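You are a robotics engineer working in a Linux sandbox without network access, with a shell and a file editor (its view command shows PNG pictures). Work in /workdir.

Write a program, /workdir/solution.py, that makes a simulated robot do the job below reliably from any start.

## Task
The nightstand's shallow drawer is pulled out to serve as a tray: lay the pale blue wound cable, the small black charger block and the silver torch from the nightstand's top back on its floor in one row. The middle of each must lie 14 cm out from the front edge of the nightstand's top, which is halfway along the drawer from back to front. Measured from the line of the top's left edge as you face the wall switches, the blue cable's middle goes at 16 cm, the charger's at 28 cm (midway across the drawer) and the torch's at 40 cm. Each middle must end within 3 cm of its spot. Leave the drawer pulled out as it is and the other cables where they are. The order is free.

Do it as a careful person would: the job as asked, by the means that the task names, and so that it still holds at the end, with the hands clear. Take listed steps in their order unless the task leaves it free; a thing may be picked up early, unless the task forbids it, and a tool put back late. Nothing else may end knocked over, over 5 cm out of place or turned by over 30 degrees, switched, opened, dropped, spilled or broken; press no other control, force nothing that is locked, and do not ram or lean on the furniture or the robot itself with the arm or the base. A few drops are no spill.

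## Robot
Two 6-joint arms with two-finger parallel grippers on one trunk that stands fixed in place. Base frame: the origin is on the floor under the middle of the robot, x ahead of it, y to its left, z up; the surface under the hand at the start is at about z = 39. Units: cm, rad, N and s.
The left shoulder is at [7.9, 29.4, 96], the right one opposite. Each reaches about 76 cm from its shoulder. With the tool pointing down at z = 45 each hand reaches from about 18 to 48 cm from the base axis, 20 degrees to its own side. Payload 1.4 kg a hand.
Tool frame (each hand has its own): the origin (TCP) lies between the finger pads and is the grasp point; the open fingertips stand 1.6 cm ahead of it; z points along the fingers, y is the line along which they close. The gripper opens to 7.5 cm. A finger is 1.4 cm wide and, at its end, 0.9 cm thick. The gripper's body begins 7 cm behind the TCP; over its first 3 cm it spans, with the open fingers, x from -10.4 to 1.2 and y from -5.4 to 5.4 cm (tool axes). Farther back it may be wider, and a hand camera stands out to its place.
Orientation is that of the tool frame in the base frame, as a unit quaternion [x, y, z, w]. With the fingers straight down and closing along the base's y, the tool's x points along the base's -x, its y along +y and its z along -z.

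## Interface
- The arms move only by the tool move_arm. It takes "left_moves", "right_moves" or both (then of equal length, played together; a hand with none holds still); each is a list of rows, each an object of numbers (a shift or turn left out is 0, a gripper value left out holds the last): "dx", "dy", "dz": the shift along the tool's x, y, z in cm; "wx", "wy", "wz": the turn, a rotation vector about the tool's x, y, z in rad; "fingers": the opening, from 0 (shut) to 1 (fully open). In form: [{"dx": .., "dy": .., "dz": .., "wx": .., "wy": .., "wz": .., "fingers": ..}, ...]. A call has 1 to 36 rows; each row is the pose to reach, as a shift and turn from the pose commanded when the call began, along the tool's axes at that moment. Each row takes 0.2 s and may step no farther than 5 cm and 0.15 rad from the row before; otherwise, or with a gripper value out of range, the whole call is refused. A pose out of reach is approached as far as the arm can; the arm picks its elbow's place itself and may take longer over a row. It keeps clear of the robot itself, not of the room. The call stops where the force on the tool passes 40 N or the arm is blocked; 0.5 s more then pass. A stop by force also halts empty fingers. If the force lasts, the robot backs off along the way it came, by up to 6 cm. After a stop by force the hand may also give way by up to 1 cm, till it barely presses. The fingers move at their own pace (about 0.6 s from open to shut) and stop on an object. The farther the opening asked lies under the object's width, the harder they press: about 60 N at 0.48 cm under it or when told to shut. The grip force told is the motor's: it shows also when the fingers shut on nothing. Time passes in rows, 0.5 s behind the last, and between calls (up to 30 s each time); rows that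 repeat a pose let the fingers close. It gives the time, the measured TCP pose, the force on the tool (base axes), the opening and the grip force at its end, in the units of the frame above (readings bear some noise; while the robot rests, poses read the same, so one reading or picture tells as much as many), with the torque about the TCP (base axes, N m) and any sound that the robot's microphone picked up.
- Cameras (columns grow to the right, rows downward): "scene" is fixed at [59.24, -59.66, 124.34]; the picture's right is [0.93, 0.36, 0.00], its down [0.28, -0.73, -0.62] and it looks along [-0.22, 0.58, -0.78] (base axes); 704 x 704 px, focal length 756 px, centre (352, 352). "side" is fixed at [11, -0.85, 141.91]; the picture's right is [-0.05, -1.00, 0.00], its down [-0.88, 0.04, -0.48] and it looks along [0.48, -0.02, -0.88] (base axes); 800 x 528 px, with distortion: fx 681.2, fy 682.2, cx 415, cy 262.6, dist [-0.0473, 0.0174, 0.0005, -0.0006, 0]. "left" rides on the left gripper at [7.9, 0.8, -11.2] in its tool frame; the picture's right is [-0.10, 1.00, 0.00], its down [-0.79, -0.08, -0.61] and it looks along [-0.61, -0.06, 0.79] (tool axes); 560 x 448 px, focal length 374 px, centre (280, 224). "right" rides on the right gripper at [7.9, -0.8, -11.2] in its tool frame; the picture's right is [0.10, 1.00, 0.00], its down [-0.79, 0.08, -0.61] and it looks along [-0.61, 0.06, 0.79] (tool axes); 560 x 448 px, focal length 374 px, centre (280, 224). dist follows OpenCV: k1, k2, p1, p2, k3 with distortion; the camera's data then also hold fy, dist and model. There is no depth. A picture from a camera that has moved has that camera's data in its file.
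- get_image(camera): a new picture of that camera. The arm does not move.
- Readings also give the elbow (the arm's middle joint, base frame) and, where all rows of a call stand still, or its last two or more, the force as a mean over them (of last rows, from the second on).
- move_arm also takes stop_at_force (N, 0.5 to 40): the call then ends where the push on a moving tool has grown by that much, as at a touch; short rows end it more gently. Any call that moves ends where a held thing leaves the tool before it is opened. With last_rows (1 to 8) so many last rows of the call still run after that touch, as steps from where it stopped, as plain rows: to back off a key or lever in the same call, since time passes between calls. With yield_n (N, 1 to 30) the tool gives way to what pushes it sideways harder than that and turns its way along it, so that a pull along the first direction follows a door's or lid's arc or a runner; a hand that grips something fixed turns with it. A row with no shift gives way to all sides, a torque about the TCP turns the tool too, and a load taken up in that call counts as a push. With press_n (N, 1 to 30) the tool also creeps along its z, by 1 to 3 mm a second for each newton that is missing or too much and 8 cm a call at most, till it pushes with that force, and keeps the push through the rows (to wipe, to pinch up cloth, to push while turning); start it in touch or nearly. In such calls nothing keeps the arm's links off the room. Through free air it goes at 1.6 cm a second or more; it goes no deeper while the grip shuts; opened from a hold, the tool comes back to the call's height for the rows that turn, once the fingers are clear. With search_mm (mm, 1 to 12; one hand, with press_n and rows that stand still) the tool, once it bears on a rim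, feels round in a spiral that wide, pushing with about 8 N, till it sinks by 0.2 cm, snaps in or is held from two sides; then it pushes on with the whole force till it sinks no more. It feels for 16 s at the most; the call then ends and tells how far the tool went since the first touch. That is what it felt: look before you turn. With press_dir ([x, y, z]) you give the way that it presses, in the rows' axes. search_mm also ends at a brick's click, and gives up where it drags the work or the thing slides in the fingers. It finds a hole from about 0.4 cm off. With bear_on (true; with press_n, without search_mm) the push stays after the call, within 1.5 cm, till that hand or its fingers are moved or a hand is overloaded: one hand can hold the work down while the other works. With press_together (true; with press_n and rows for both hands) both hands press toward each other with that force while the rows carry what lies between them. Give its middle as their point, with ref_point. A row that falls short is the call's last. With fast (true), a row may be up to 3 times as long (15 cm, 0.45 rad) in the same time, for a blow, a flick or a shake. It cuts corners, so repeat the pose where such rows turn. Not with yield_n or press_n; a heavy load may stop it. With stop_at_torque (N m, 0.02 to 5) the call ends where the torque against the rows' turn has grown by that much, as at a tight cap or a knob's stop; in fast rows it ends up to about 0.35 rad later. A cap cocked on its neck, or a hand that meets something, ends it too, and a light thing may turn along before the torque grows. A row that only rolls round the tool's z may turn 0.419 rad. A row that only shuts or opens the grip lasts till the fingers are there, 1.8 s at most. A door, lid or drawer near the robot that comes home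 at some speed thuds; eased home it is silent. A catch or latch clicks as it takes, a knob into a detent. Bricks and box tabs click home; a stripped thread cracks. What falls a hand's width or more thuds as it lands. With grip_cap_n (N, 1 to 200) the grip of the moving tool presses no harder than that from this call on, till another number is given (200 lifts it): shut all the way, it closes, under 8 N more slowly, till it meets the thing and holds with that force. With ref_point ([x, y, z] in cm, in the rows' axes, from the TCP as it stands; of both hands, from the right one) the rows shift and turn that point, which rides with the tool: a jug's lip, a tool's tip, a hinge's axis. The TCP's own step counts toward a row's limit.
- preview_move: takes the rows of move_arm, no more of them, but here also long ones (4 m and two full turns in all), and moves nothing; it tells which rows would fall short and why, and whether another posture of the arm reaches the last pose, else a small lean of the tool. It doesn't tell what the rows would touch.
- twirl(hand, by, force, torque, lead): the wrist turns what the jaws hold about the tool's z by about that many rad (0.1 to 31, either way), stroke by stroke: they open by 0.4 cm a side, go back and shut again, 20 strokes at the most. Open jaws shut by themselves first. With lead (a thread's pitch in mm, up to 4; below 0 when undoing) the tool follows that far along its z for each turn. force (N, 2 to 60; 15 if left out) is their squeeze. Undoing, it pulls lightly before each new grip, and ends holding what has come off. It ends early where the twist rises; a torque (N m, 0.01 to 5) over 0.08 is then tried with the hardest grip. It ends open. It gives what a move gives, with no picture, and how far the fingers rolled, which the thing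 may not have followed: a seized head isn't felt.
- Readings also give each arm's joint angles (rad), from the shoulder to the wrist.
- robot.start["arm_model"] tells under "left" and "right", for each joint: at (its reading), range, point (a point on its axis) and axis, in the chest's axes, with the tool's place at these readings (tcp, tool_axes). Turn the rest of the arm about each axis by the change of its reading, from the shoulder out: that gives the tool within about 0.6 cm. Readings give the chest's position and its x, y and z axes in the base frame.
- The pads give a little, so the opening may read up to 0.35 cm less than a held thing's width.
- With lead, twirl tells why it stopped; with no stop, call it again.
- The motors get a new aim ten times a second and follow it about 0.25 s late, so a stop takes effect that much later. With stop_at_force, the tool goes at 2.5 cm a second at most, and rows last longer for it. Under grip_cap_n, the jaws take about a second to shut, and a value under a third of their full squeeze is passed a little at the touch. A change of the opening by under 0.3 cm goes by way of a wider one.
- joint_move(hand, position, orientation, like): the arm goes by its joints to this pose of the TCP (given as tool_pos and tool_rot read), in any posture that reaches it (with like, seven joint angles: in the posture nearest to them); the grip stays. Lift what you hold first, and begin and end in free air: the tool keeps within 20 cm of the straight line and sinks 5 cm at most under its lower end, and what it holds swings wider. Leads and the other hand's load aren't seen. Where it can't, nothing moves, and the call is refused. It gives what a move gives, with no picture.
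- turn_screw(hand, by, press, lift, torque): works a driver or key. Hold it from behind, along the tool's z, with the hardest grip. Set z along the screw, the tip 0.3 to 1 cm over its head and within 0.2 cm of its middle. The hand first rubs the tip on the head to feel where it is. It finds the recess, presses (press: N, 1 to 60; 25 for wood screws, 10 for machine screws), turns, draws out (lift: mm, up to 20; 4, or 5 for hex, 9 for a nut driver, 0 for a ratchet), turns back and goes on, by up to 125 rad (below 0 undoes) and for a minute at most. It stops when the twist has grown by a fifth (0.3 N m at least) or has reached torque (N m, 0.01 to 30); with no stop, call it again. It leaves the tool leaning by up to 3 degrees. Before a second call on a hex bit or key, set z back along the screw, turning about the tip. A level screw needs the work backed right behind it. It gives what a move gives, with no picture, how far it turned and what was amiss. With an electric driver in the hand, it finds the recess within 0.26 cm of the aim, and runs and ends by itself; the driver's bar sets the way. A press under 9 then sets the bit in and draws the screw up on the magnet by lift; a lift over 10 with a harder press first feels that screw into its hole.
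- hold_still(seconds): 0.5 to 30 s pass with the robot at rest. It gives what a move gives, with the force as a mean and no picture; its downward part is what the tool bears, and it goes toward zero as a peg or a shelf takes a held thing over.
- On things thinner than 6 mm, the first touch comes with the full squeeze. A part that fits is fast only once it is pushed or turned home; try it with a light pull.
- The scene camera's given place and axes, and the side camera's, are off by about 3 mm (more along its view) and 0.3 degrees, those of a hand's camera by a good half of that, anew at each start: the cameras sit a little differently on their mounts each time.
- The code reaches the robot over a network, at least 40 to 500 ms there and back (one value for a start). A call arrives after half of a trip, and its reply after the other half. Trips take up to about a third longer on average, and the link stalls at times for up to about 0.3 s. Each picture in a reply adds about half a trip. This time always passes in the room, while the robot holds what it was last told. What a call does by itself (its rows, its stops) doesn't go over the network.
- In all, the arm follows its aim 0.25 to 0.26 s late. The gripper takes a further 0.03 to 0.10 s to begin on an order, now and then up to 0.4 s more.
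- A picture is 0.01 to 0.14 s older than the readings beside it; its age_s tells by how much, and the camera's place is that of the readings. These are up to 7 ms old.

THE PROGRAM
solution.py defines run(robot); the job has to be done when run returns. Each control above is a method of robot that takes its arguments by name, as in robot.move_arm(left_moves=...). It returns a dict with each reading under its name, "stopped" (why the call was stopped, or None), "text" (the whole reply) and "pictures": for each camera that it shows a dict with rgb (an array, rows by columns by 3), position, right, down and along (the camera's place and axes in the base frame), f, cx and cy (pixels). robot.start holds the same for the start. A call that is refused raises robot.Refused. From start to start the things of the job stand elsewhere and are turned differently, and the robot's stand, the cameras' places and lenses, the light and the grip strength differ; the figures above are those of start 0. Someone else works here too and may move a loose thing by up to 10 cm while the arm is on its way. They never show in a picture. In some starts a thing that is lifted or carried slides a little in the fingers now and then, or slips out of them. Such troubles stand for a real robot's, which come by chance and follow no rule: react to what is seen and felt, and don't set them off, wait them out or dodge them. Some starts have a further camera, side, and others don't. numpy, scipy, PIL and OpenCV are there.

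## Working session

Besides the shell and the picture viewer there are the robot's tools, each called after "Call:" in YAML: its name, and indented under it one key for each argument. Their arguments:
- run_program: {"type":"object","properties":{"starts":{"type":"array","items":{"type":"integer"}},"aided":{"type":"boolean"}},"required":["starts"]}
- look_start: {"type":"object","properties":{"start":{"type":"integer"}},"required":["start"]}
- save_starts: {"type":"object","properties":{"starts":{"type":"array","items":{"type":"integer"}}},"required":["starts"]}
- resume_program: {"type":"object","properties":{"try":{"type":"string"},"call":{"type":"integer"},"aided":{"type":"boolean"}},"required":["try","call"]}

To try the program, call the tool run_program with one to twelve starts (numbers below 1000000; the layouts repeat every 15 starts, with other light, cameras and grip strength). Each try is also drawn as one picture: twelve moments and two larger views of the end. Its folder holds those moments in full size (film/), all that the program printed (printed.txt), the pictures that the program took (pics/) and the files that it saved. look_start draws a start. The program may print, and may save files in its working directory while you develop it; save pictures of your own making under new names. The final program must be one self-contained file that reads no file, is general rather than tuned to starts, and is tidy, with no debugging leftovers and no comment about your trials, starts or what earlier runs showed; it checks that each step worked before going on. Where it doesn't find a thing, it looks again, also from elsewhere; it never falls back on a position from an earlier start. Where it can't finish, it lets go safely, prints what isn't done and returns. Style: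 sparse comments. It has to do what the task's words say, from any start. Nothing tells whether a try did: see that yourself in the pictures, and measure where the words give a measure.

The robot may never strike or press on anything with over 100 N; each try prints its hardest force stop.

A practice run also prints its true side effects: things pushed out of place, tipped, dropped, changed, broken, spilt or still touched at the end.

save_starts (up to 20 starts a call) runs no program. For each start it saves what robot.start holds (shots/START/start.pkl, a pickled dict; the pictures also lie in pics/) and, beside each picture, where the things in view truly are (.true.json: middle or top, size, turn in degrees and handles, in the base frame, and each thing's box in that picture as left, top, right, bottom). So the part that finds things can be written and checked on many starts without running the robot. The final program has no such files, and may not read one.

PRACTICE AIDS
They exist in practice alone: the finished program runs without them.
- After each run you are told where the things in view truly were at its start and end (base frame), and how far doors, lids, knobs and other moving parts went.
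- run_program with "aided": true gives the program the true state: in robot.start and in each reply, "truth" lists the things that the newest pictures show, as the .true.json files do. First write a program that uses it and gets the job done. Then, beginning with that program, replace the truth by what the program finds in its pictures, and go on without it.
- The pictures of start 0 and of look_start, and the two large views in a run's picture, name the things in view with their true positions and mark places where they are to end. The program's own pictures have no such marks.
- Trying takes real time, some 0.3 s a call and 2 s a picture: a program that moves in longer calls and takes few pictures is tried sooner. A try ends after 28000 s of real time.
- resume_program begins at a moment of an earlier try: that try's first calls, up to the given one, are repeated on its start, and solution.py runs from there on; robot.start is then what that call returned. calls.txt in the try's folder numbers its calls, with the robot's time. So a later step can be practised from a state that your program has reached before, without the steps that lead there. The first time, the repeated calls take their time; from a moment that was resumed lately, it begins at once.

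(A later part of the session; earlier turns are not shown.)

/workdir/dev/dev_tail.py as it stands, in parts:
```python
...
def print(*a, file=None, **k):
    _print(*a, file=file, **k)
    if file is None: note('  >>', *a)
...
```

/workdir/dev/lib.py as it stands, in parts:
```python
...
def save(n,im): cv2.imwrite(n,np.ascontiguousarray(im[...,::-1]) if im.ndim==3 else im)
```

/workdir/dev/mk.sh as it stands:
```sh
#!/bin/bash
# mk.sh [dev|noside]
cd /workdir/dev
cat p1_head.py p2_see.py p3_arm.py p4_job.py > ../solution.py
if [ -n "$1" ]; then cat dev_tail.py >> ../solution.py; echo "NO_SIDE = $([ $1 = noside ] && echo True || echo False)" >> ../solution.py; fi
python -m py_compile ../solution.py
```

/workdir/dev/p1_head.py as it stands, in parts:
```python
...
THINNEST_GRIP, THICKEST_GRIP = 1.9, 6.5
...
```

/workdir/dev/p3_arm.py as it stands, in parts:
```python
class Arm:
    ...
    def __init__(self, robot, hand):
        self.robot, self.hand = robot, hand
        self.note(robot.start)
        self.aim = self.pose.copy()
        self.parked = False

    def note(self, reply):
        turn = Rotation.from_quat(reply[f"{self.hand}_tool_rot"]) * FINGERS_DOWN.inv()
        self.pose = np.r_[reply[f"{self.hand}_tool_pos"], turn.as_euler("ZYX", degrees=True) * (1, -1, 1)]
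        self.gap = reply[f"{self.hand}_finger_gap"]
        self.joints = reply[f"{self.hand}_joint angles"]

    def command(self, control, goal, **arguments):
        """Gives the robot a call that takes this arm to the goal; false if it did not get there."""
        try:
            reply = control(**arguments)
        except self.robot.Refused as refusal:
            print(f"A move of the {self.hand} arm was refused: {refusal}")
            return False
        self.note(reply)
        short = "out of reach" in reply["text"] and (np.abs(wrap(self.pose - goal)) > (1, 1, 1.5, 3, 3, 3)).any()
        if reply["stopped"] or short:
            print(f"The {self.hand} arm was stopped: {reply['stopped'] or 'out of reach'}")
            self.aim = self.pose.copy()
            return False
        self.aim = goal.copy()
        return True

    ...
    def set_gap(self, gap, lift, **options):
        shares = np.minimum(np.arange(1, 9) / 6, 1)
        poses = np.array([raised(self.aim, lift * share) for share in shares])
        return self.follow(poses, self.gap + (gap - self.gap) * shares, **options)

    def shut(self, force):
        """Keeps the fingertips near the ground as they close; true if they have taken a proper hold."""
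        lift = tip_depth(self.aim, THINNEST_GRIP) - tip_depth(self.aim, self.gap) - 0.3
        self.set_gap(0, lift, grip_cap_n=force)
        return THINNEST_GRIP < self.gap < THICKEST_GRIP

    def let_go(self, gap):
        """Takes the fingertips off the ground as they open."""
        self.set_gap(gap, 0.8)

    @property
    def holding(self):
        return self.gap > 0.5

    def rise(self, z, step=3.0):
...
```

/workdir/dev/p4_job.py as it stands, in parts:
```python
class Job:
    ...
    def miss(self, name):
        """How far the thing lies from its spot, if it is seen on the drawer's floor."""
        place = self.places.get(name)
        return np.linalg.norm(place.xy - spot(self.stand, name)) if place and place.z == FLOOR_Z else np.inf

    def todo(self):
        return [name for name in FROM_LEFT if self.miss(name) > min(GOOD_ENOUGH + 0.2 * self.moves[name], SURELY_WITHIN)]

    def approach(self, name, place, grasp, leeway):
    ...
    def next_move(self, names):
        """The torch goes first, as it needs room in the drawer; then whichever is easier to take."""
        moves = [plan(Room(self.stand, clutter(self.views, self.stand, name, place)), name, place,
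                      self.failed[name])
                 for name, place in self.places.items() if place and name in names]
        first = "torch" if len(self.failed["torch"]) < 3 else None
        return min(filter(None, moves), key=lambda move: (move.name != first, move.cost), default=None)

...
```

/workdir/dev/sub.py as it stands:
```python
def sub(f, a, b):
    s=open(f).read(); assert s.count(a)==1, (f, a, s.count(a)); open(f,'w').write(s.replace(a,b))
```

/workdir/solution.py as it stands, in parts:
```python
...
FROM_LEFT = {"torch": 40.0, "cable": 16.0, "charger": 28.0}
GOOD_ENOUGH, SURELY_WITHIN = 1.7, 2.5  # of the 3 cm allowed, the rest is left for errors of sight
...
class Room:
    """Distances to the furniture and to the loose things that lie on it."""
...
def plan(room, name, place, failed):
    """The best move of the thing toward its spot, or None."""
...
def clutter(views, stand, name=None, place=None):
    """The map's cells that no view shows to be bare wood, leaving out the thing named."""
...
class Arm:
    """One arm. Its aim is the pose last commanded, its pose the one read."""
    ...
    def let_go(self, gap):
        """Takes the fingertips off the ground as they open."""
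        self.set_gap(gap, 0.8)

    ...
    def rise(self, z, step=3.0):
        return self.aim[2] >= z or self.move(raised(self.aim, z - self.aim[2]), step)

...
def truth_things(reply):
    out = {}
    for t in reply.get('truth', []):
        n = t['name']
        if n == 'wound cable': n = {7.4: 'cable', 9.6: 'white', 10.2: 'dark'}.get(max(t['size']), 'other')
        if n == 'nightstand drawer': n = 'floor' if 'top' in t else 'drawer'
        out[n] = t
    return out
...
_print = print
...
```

```bash
cd /workdir/runs/034_start12; python -c "
from PIL import Image
ims=[Image.open('pics/150_left.png'),Image.open('pics/153_left.png'),Image.open('film/09_257s.png')]
print([i.size for i in ims])
W=sum(i.size[0] for i in ims);H=max(i.size[1] for i in ims)
o=Image.new('RGB',(W,H));x=0
for i in ims:o.paste(i,(x,0));x+=i.size[0]
o.save('/tmp/a.png')"; grep -n "" trace.txt | sed -n 30,48p | cut -c1-200
```

```text
[(560, 448), (560, 448), (640, 400)]
30:   carry 3.53 z 57
31:   carry 3.54 z 60
32:   carry 3.46 z 45
33:  touch 0.13 [0.  0.  0.2 0.2 0.3 0.2]
34:  gap 6.81 [-0.5  0.5 -0.6  0.1 -0.7 -0.1]
35:#14 survey torch [38.5 -6.5]34 m1.0 e0.2/3 cable [58.3 21.8]82 minf e0.5/-3 charg [38.4  4.9]-47 m0.7 e0.3/-1
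36:  plan cable ('l', array([57.3, 21.2, 54. , 54.6, 36. ,  0. ]), 7.5, array([37. , 16.4, 41. , 54.6]), 11)
37:  #15 sight (array([-0.1, -0.2]), -7, np.float64(0.5)) vs truth (array([-0.6, -0.3]), -10)
38:  #16 sight (array([-0. , -0.1]), -1, np.float64(0.4)) vs truth (array([-0.6, -0.4]), -11)
39:  touch 0.3 [ 0.4 -0.1  0.4  0.6  0.2 -1.2]
40:  gap 2.46 [ 0.5 -0.1  0.5  0.6  0.3 -1. ]
41:  >> The left arm was stopped: stopped in row 4 (left hand): the held thing left the tool; the commanded pose is now the measured one
42:   carry 1.22 z 57
43:  >> The fingers got no firm hold of the cable.
44:  touch 1.21 [ 0.1 -0.   1.3  0.3  0.3 -0.5]
45:  gap 7.48 [-0.6  0.3 -1.  -0.8 -0.3  1.2]
46:#18 survey torch [38.4 -6.6]34 m0.9 e0.3/3 cable [53.1 25.2]73 minf e0.2/-1 charg [38.4  4.9]-46 m0.6 e0.3/-0
47:  plan cable ('l', array([52.4, 24.3, 54.2, 73.4,  8. ,  4. ]), 7.4, array([36.6, 16.8, 41.2, 23.4]), 2)
48:  #19 sight (array([ 0. , -0.3]), -7, np.float64(0.3)) vs truth (array([-0.2, -0.2]), -7)
```

View /tmp/a.png

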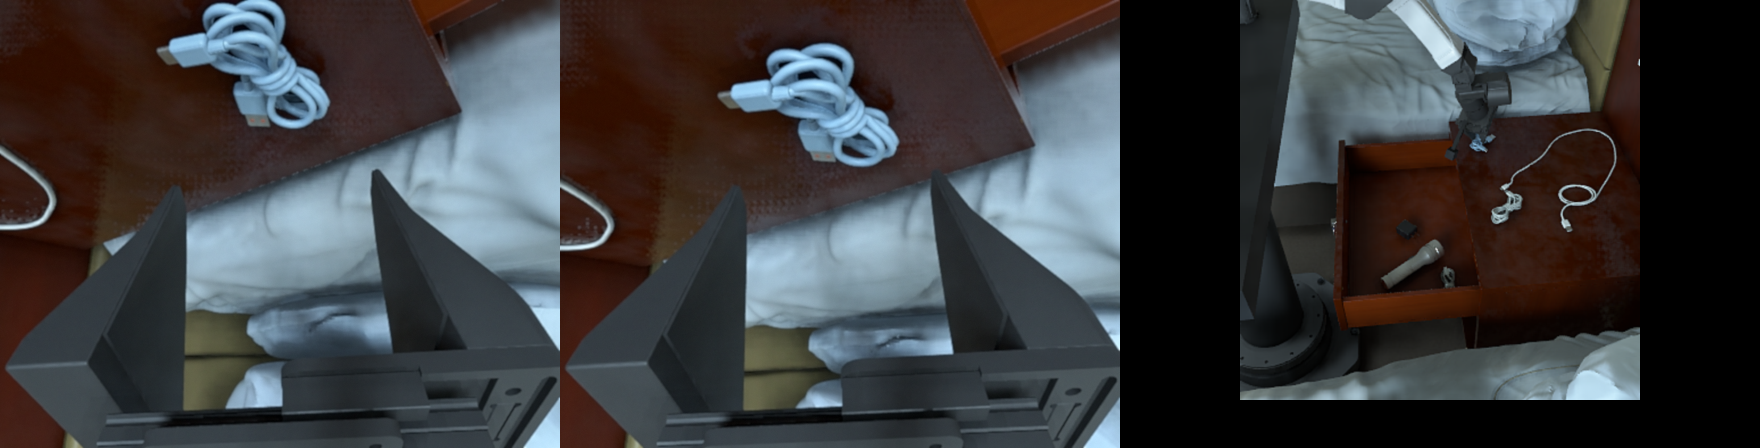

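```bash
cd /workdir/dev; cat > exp5_tail.py <<'EOF'

def run(robot):
    def say(tag):
        r = robot.get_image(camera='scene'); t = truth_things(r).get('cable')
        r2 = robot.hold_still(seconds=0.5)
        _print(tag, t and (t['centre'], t['yaw']), 'gap', r2['left_finger_gap'], 'z', r2['left_tool_pos'])
    _print('start gap', robot.start['left_finger_gap'])
    say('after slip')
    robot.get_image(camera='left')
    arm = Arm(robot, 'left')
    arm.let_go(7.5); say('opened')
    arm.rise(63); say('risen')
EOF
./mk.sh dev; cat exp5_tail.py >> ../solution.py
```

```text
(no output)
```

Call:
resume_program:
  try: "034_start12"
  call: 138
  aided: true

```text
start 12: the program ran to its end; ended at 264 s after 9 calls; force stops 0; side effects: none; picture: runs/035_start12/film.png
truly, at the start (base frame, cm): charger middle [56.7, 12.0, 53.1], turned -90.0 degrees; nightstand drawer top [38.0, 5.0, 39.0], turned -90.0 degrees; torch middle [67.6, -17.1, 54.2], turned 0.0 degrees; wound cable middle [58.6, 22.3, 52.9], turned 85.0 degrees; wound cable middle [60.4, -2.1, 53.4], turned -139.0 degrees; small plug middle [61.8, 5.3, 52.3], turned 123.0 degrees; nightstand drawer middle [40.0, 5.0, 41.9], slid to 30.0 (shut 0.0, open 30.0); wound cable middle [46.8, -12.9, 40.1], turned -90.0 degrees; wide plug middle [73.3, -8.2, 52.4], turned -171.0 degrees; nightstand drawer ring middle [20.8, 5.0, 43.5], turned to 0.0 degrees (shut 0.0, open 100.0)
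truly, at the end (base frame, cm): charger middle [38.6, 4.8, 40.1], turned -137.0 degrees; nightstand drawer top [38.0, 5.0, 39.0], turned -90.0 degrees; torch middle [39.1, -6.2, 41.2], turned 33.0 degrees; wound cable middle [56.2, 22.4, 52.9], turned 42.0 degrees; small plug middle [61.8, 5.3, 52.3], turned 123.0 degrees; wound cable middle [60.4, -2.1, 53.4], turned -139.0 degrees; charging cable middle [80.0, 7.9, 52.3]; nightstand drawer middle [40.0, 5.0, 41.9], slid to 29.98 (shut 0.0, open 30.0); handset cord middle [12.2, -58.3, 55.9]; wide plug middle [73.3, -8.2, 52.4], turned -171.0 degrees; wound cable middle [46.8, -12.9, 40.1], turned -90.0 degrees; hash key middle [32.3, -62.8, 58.5], slid to -0.0 (shut 0.0, open 0.2); zero key middle [32.3, -60.6, 58.5], slid to -0.0 (shut 0.0, open 0.2); star key middle [32.3, -58.4, 58.5], slid to -0.0 (shut 0.0, open 0.2); nightstand drawer ring middle [20.8, 5.0, 43.5], turned to 0.0 degrees (shut 0.0, open 100.0); nine key middle [34.7, -62.8, 58.5], slid to -0.0 (shut 0.0, open 0.2)
truly, parts that move: nightstand drawer slides from 0 (shut) to 300 (open) mm: 300 at the start, 299.8 to 300 on the way, 299.8 at the end; nightstand drawer ring turns from 0 (shut) to 100 (open) degrees: 0 at the start, 0 to 0 on the way, 0 at the end; hash key slides from 0 (shut) to 2 (open) mm: -0 at the start, -0 to -0 on the way, -0 at the end; zero key slides from 0 (shut) to 2 (open) mm: -0 at the start, -0 to -0 on the way, -0 at the end; star key slides from 0 (shut) to 2 (open) mm: -0 at the start, -0 to -0 on the way, -0 at the end; nine key slides from 0 (shut) to 2 (open) mm: -0 at the start, -0 to -0 on the way, -0 at the end; eight key slides from 0 (shut) to 2 (open) mm: -0 at the start, -0 to -0 on the way, -0 at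 the end; seven key slides from 0 (shut) to 2 (open) mm: -0 at the start, -0 to -0 on the way, -0 at the end
start gap 2.56
after slip ([58.2, 22.4, 55.3], 65.0) gap 2.56 z [56.83, 21.44, 56.73]
opened ([56.2, 22.4, 52.9], 42.0) gap 7.45 z [56.85, 21.37, 57.58]
risen ([56.2, 22.4, 52.9], 42.0) gap 7.45 z [57.24, 21.33, 63.23]
```

```bash
cd /workdir/dev; python - <<'EOF'
from sub import sub
sub('p3_arm.py', """        self.aim = self.pose.copy()
        self.parked = False

""", """        self.aim = self.pose.copy()
        self.parked = self.holding = False

""")
sub('p3_arm.py', """        self.note(reply)
        short =""", """        self.note(reply)
        self.holding &= self.gap > 0.5 and "left the tool" not in (reply["stopped"] or "")
        short =""")
sub('p3_arm.py', """        self.set_gap(0, lift, grip_cap_n=force)
        return THINNEST_GRIP < self.gap < THICKEST_GRIP
""", """        self.set_gap(0, lift, grip_cap_n=force)
        self.holding = THINNEST_GRIP < self.gap < THICKEST_GRIP
        return self.holding
""")
sub('p3_arm.py', """        self.set_gap(gap, 0.8)

    @property
    def holding(self):
        return self.gap > 0.5
""", """        self.holding = False
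        self.set_gap(gap, 0.8)
""")
EOF
grep -n "holding" p3_arm.py p4_job.py; grep -h "left the tool" ../runs/*/printed.txt | cut -c1-90 | sort | uniq -c | sort -rn | head; grep -l "left the tool" ../runs/*/printed.txt
```

```text
p3_arm.py:8:        self.parked = self.holding = False
p3_arm.py:24:        self.holding &= self.gap > 0.5 and "left the tool" not in (reply["stopped"] or "")
p3_arm.py:90:        self.holding = THINNEST_GRIP < self.gap < THICKEST_GRIP
p3_arm.py:91:        return self.holding
p3_arm.py:95:        self.holding = False
p4_job.py:95:            if arm.holding and arm.pose[2] > pose[2] + 1.5:
p4_job.py:100:        elif arm.holding:
p4_job.py:102:            if not (arm.lift(z) and arm.set_down(pose)) and arm.holding:
      7 The left arm was stopped: stopped in row 5 (left hand): the held thing left the tool; the 
      6 The left arm was stopped: stopped in row 4 (left hand): the held thing left the tool; the 
      2 The right arm was stopped: stopped in row 2 (right hand): the held thing left the tool; th
      2 The left arm was stopped: stopped in row 6 (left hand): the held thing left the tool; the 
      2 The left arm was stopped: stopped in row 2 (left hand): the held thing left the tool; the 
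      1 The right arm was stopped: stopped in row 9 (right hand): the held thing left the tool; th
      1 The right arm was stopped: stopped in row 8 (right hand): the held thing left the tool; th
      1 The right arm was stopped: stopped in row 19 (right hand): the held thing left the tool; t
      1 The right arm was stopped: stopped in row 15 (right hand): the held thing left the tool; t
      1 The right arm was stopped: stopped in row 11 (right hand): the held thing left the tool; t
../runs/004_start6/printed.txt
../runs/009_start14/printed.txt
../runs/010_start7/printed.txt
../runs/010_start9/printed.txt
../runs/011_start2/printed.txt
../runs/011_start29/printed.txt
../runs/011_start5/printed.txt
../runs/015_start27/printed.txt
../runs/015_start44/printed.txt
../runs/016_start23/printed.txt
../runs/016_start44/printed.txt
../runs/019_start35/printed.txt
../runs/019_start57/printed.txt
../runs/022_start3005/printed.txt
../runs/023_start35/printed.txt
../runs/025_start35/printed.txt
../runs/027_start35/printed.txt
../runs/030_start30/printed.txt
../runs/030_start35/printed.txt
../runs/034_start12/printed.txt
```

```bash
cd /workdir/runs; for d in $(grep -l "left the tool" */trace.txt); do echo -n "$d: "; grep -A1 -B1 "left the tool" $d | grep -v "left the tool" | cut -c1-24 | tr '\n' ';'; echo; done
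```

```text
009_start14/trace.txt:   touch 0.83 [-1.6  0.9 ;  gap 1.54 [0. 0. 0. 0. ;
010_start7/trace.txt:   touch -0.56 [ 0.  -0. ;  gap 0.0 [0. 0. 0. 0. 0;--;  gap 1.63 [ 1.  -0.2  0;EXP -18 12 0.4 1 pose [-;
010_start9/trace.txt:   gap 1.64 [ 0.7 -0.1  0;EXP -18 12 0.4 1 pose [-;
011_start2/trace.txt:   gap 2.9 [ 0.5 -0.4  0.;  gap 6.57 [-0.5 -0.1 -1;
011_start29/trace.txt:   gap 2.55 [ 0.3 -0.   0;  gap 7.51 [-0.5  0.3 -0;--;  >> The fingers missed ;  gap 6.92 [-0.5 -0.2 -0;
011_start5/trace.txt:   gap 1.98 [ 0.6 -0.3  1;  gap 7.45 [-1.3  0.2 -1;
015_start27/trace.txt:   touch 0.3 [ 0.4 -0.1  ;  gap 1.25 [0. 0. 0. 0. ;
015_start44/trace.txt:   gap 2.88 [ 0.2  0.4  0;  gap 6.59 [-0.3 -0.2 -0;--;  gap 2.92 [ 0.3  0.2  0;  gap 6.6 [-0.9 -0.7 -1.;
016_start23/trace.txt:   gap 2.87 [ 0.3  0.   0;   carry 0.0 z 60;
016_start44/trace.txt:    carry 2.87 z 59;   carry 0.0 z 62;
019_start35/trace.txt:   >> The fingers got no ;  touch 1.56 [-0.  -0.  ;
019_start57/trace.txt:   >> The fingers got no ;  gap 6.57 [-0.4 -0.1 -0;--;  touch 0.3 [ 0.4 -0.1  ;  gap 1.63 [0. 0. 0. 0. ;  >> The fingers got no ;  gap 7.5 [-0.8  0.1 -1.;
022_start3005/trace.txt:   gap 1.97 [ 0.4 -0.3  0;   carry 0.0 z 57;
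023_start35/trace.txt:   touch 0.21 [ 0.1  0.  ;  gap 1.47 [0. 0. 0. 0. ;
025_start35/trace.txt:   >> [4.5, -0.4, 3.6];   carry 0.0 z 57;
027_start35/trace.txt:   >> [7.1, -0.8, -0.4] 2;   carry 1.46 z 57;
030_start30/trace.txt:    carry 3.45 z 56;   carry 2.28 z 58;
030_start35/trace.txt:   touch -0.15 [ 0.2 -0.1;  gap 2.71 [0. 0. 0. 0. ;
034_start12/trace.txt:    carry 2.86 z 61;   carry 0.03 z 45;--;  gap 2.46 [ 0.5 -0.1  0;   carry 1.22 z 57;
```

```bash
cd /workdir/runs; grep -A5 -B3 "left the tool" 030_start35/trace.txt | cut -c1-200; grep -A6 -B3 "left the tool" 030_start30/trace.txt | cut -c1-200
```

```text
  #27 sight (array([ 1.4, -0.5]), -9, np.float64(0.4)) vs truth (array([ 0.8, -0. ]), -9)
  #28 sight (array([ 0., -0.]), 0, np.float64(0.2)) vs truth (array([ 0.9, -0. ]), -9)
  touch -0.15 [ 0.2 -0.1 -0.1  0.   0.9  0.3]
  >> The left arm was stopped: stopped in row 8 (left hand): the held thing left the tool; the commanded pose is now the measured one
  gap 2.71 [0. 0. 0. 0. 0. 0.]
   carry 2.7 z 57
   carry 2.7 z 59
  touch -0.07 [ 0.   0.1 -0.   0.1  0.  -0.2]
  gap 7.4 [-0.8  0.  -0.9  0.  -1.1  0.4]
  touch -0.41 [ 0.2 -0.2 -0.3 -0.2 -0.1 -0.1]
  gap 3.46 [-0.1  0.2  0.4 -0.3 -0.1  0.6]
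   carry 3.45 z 56
  >> The left arm was stopped: stopped in row 4 (left hand): the held thing left the tool; the commanded pose is now the measured one
   carry 2.28 z 58
  touch -0.48 [ 0.2 -0.1 -0.4 -0.2  0.   0.2]
  gap 7.48 [-0.4 -0.1 -0.8  0.1 -0.6  0.2]
#10 survey torch [ 63.8 -25. ]1 minf e0.4/1 cable [42.7  7.9]54 m9.7 e0.3/-1 charg [51.9  1.9]-2 minf e0.2/-2
```

```bash
cd /workdir/dev; python - <<'EOF'
from sub import sub
sub('p3_arm.py', """        self.parked = self.holding = False
""", """        self.parked = False
""")
sub('p3_arm.py', """        self.holding &= self.gap > 0.5 and "left the tool" not in (reply["stopped"] or "")
""", "")
sub('p3_arm.py', """        self.holding = THINNEST_GRIP < self.gap < THICKEST_GRIP
        return self.holding
""", """        return THINNEST_GRIP < self.gap < THICKEST_GRIP
""")
sub('p3_arm.py', """        self.holding = False
        self.set_gap(gap, 0.8)
""", """        self.set_gap(gap, 0.8)

    @property
    def holding(self):
        return self.gap > 0.5
""")
sub('p3_arm.py', """            self.aim = self.pose.copy()
            return False
        self.aim = goal.copy()
""", """            self.aim = self.pose.copy()
            self.note(self.robot.hold_still(seconds=1.0))  # the fingers may still be closing
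            return False
        self.aim = goal.copy()
""")
EOF
sed -n 1,35p p3_arm.py; cat exp3_tail.py; cat cab.py
```

```text
class Arm:
    """One arm. Its aim is the pose last commanded, its pose the one read."""

    def __init__(self, robot, hand):
        self.robot, self.hand = robot, hand
        self.note(robot.start)
        self.aim = self.pose.copy()
        self.parked = False

    def note(self, reply):
        turn = Rotation.from_quat(reply[f"{self.hand}_tool_rot"]) * FINGERS_DOWN.inv()
        self.pose = np.r_[reply[f"{self.hand}_tool_pos"], turn.as_euler("ZYX", degrees=True) * (1, -1, 1)]
        self.gap = reply[f"{self.hand}_finger_gap"]
        self.joints = reply[f"{self.hand}_joint angles"]

    def command(self, control, goal, **arguments):
        """Gives the robot a call that takes this arm to the goal; false if it did not get there."""
        try:
            reply = control(**arguments)
        except self.robot.Refused as refusal:
            print(f"A move of the {self.hand} arm was refused: {refusal}")
            return False
        self.note(reply)
        short = "out of reach" in reply["text"] and (np.abs(wrap(self.pose - goal)) > (1, 1, 1.5, 3, 3, 3)).any()
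        if reply["stopped"] or short:
            print(f"The {self.hand} arm was stopped: {reply['stopped'] or 'out of reach'}")
            self.aim = self.pose.copy()
            self.note(self.robot.hold_still(seconds=1.0))  # the fingers may still be closing
            return False
        self.aim = goal.copy()
        return True

    def path(self, goal, step):
        """Poses from the aim to the goal, eased at both ends."""
        for count in itertools.count(2):

def run(robot):
    robot.start['pictures'] = dict.fromkeys(['scene', 'side'])
    job = Job(robot); out = []
    rng = np.random.default_rng(int(robot.start['left_tool_pos'][0] * 100))
    try:
        for k in range(12):
            DIP['cable'], SQUEEZE['cable'] = (4, 20) if k % 3 < 2 else (0, 20)
            job.survey(False); place = job.places['cable']
            if place is None or place.z != TOP_Z: break
            room = Room(job.stand, clutter(job.views, job.stand, 'cable', place))
            gs = [g for g in grasps(room, 'cable', place, []) if g.hand == 'left']
            if not gs: break
            grasp = gs[0]; arm = job.arms['left']
            if k == 0: home = job.stand.to_base([6.5, 19.0])
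            pose = job.approach('cable', place, grasp, 5)
            if pose is None: continue
            ok = arm.shut(SQUEEZE['cable']); g = arm.gap
            ok = ok and arm.lift(CARRY_Z - 1)
            out.append(f"{DIP['cable']} t{wrap(pose[3] - place.yaw):.0f} h{pose[3]:.0f} {pose[4]:.0f}/{pose[5]:.0f} {g:.2f} {arm.gap:.2f} {'ok' if ok else 'FAIL'}")
            if ok:
                turns = rng.uniform(-180, 180, 40)
                c, rel = best_release(room, 'cable', grasp, TOP_Z, np.tile(home, (40, 1)), turns, -np.abs(turns) / 40 + rng.uniform(0, 3, 40))
                arm.set_down(reachable('left', rel + np.r_[pose[:2] - grasp.pose[:2], 0, 0, 0, 0]) if c < 1e3 else pose)
            elif arm.holding and arm.pose[2] > pose[2] + 1.5: arm.set_down(pose)
            arm.let_go(grasp.gap)
        job.arms['left'].park()
    finally: _print(' | '.join(out))
import glob,re
for f in sorted(glob.glob('/workdir/runs/0[12]*/trace.txt')):
    run=f.split('/')[3]
    if int(run[:3])<15: continue
    t=open(f).read()
    for blk in t.split('survey')[1:]:
        m=re.findall(r"plan (\w+) \('(\w)', array\(\[(.*?)\]\), (?:np.float64\()?([\d.]+)",blk)
        g=re.search(r'gap ([\d.]+)',blk); 
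        if not g: continue
        import pickle
        s=re.findall(r'#(\d+) sight (.*)',blk)
        L=pickle.load(open(f.replace('trace.txt','log.pkl'),'rb')) if 'L' not in dir() or last!=run else L; last=run
        e=L[int(s[-1][0])-1]
        if e['name']!='cable': continue
        p=[x for x in m if x[0]=='cable'][0]; pose=[float(x) for x in p[2].split(',')]
        tr=e['truth'].get('cable')
        touch=re.search(r'touch (\S+)',blk).group(1); car=re.findall(r'carry ([\d.]+)',blk)
        print(run,s[-1][0],p[1],'turn %4.0f'%((pose[3]-tr['yaw']+180)%360-180),'tilt',pose[4],pose[5],'open',p[3],'touch',touch,'gap',g.group(1),car[:1],car[-1:],'FAIL' if 'no firm' in blk else '', re.sub(r'array|[(),]','',s[-1][1]).split('vs')[0])
```

```bash
cd /workdir/dev; ./mk.sh; awk 'length>120{print FILENAME": "FNR": "length}' p?_*.py; python - <<'EOF'
import ast,re
src=open('/workdir/solution.py').read()
t=ast.parse(src)
names=set()
for n in ast.walk(t):
    if isinstance(n,(ast.FunctionDef,ast.ClassDef)): names.add(n.name)
    if isinstance(n,ast.Name) and isinstance(n.ctx,ast.Store): names.add(n.id)
    if isinstance(n,ast.Attribute) and isinstance(n.ctx,ast.Store): names.add(n.attr)
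    if isinstance(n,ast.arg): names.add(n.arg)
for n in sorted(names):
    if len(re.findall(r'\b'+re.escape(n)+r'\b',src))<2: print('unused',n)
EOF
grep -n "truth\|open(\|pickle\|start " ../solution.py; tail -c 300 ../solution.py | cat -A | tail -3; grep -n -B3 "^WOODWORK\|^class Arm\|^class Job" ../solution.py
```

```text
p4_job.py: 46: 121
unused run
391:    simplex = start + np.vstack([np.zeros(len(start)), np.diag(steps)])
573:               for guess in guesses for start in half_turns(name, guess, 90 if name == "charger" else 180)]
        else:$
            verdict = "Done" if job.miss(name) <= SURELY_WITHIN else "Not done"$
            print(f"{verdict}: the {name} lies {job.miss(name):.1f} cm from its spot.")$
358-    return best
359-
360-
361:WOODWORK = [block(*TOP, 20.0, TOP_Z), block(*PANEL, 37.8, PANEL_Z), block(*LEFT_SIDE, 38.0, SIDE_Z),
--
618-    return surface(stand, 0.9)[taken & inner & ~wide]
619-
620-
621:class Arm:
--
761-        return self.move(high, gap=FULL_GAP) and self.move(pose, 3.0)
762-
763-
764:class Job:
```

```bash
cd /workdir/dev; python - <<'EOF'
from sub import sub
sub('p4_job.py', """        return [name for name in FROM_LEFT if self.miss(name) > min(GOOD_ENOUGH + 0.2 * self.moves[name], SURELY_WITHIN)]
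""", """        return [name for name, moves in self.moves.items()
                if self.miss(name) > min(GOOD_ENOUGH + 0.2 * moves, SURELY_WITHIN)]
""")
sub('p4_job.py', """        moves = [plan(Room(self.stand, clutter(self.views, self.stand, name, place)), name, place,
                      self.failed[name])
""", """        moves = [plan(Room(self.stand, clutter(self.views, self.stand, name, place)), name, place, self.failed[name])
""")
EOF
./mk.sh; awk 'length>120{print FILENAME": "FNR": "length}' p?_*.py; mkdir -p old/v1; cp p?_*.py old/v1/; md5sum ../solution.py
```

```text
d65df4efd8c66c69b63845952aa9c394  ../solution.py
```

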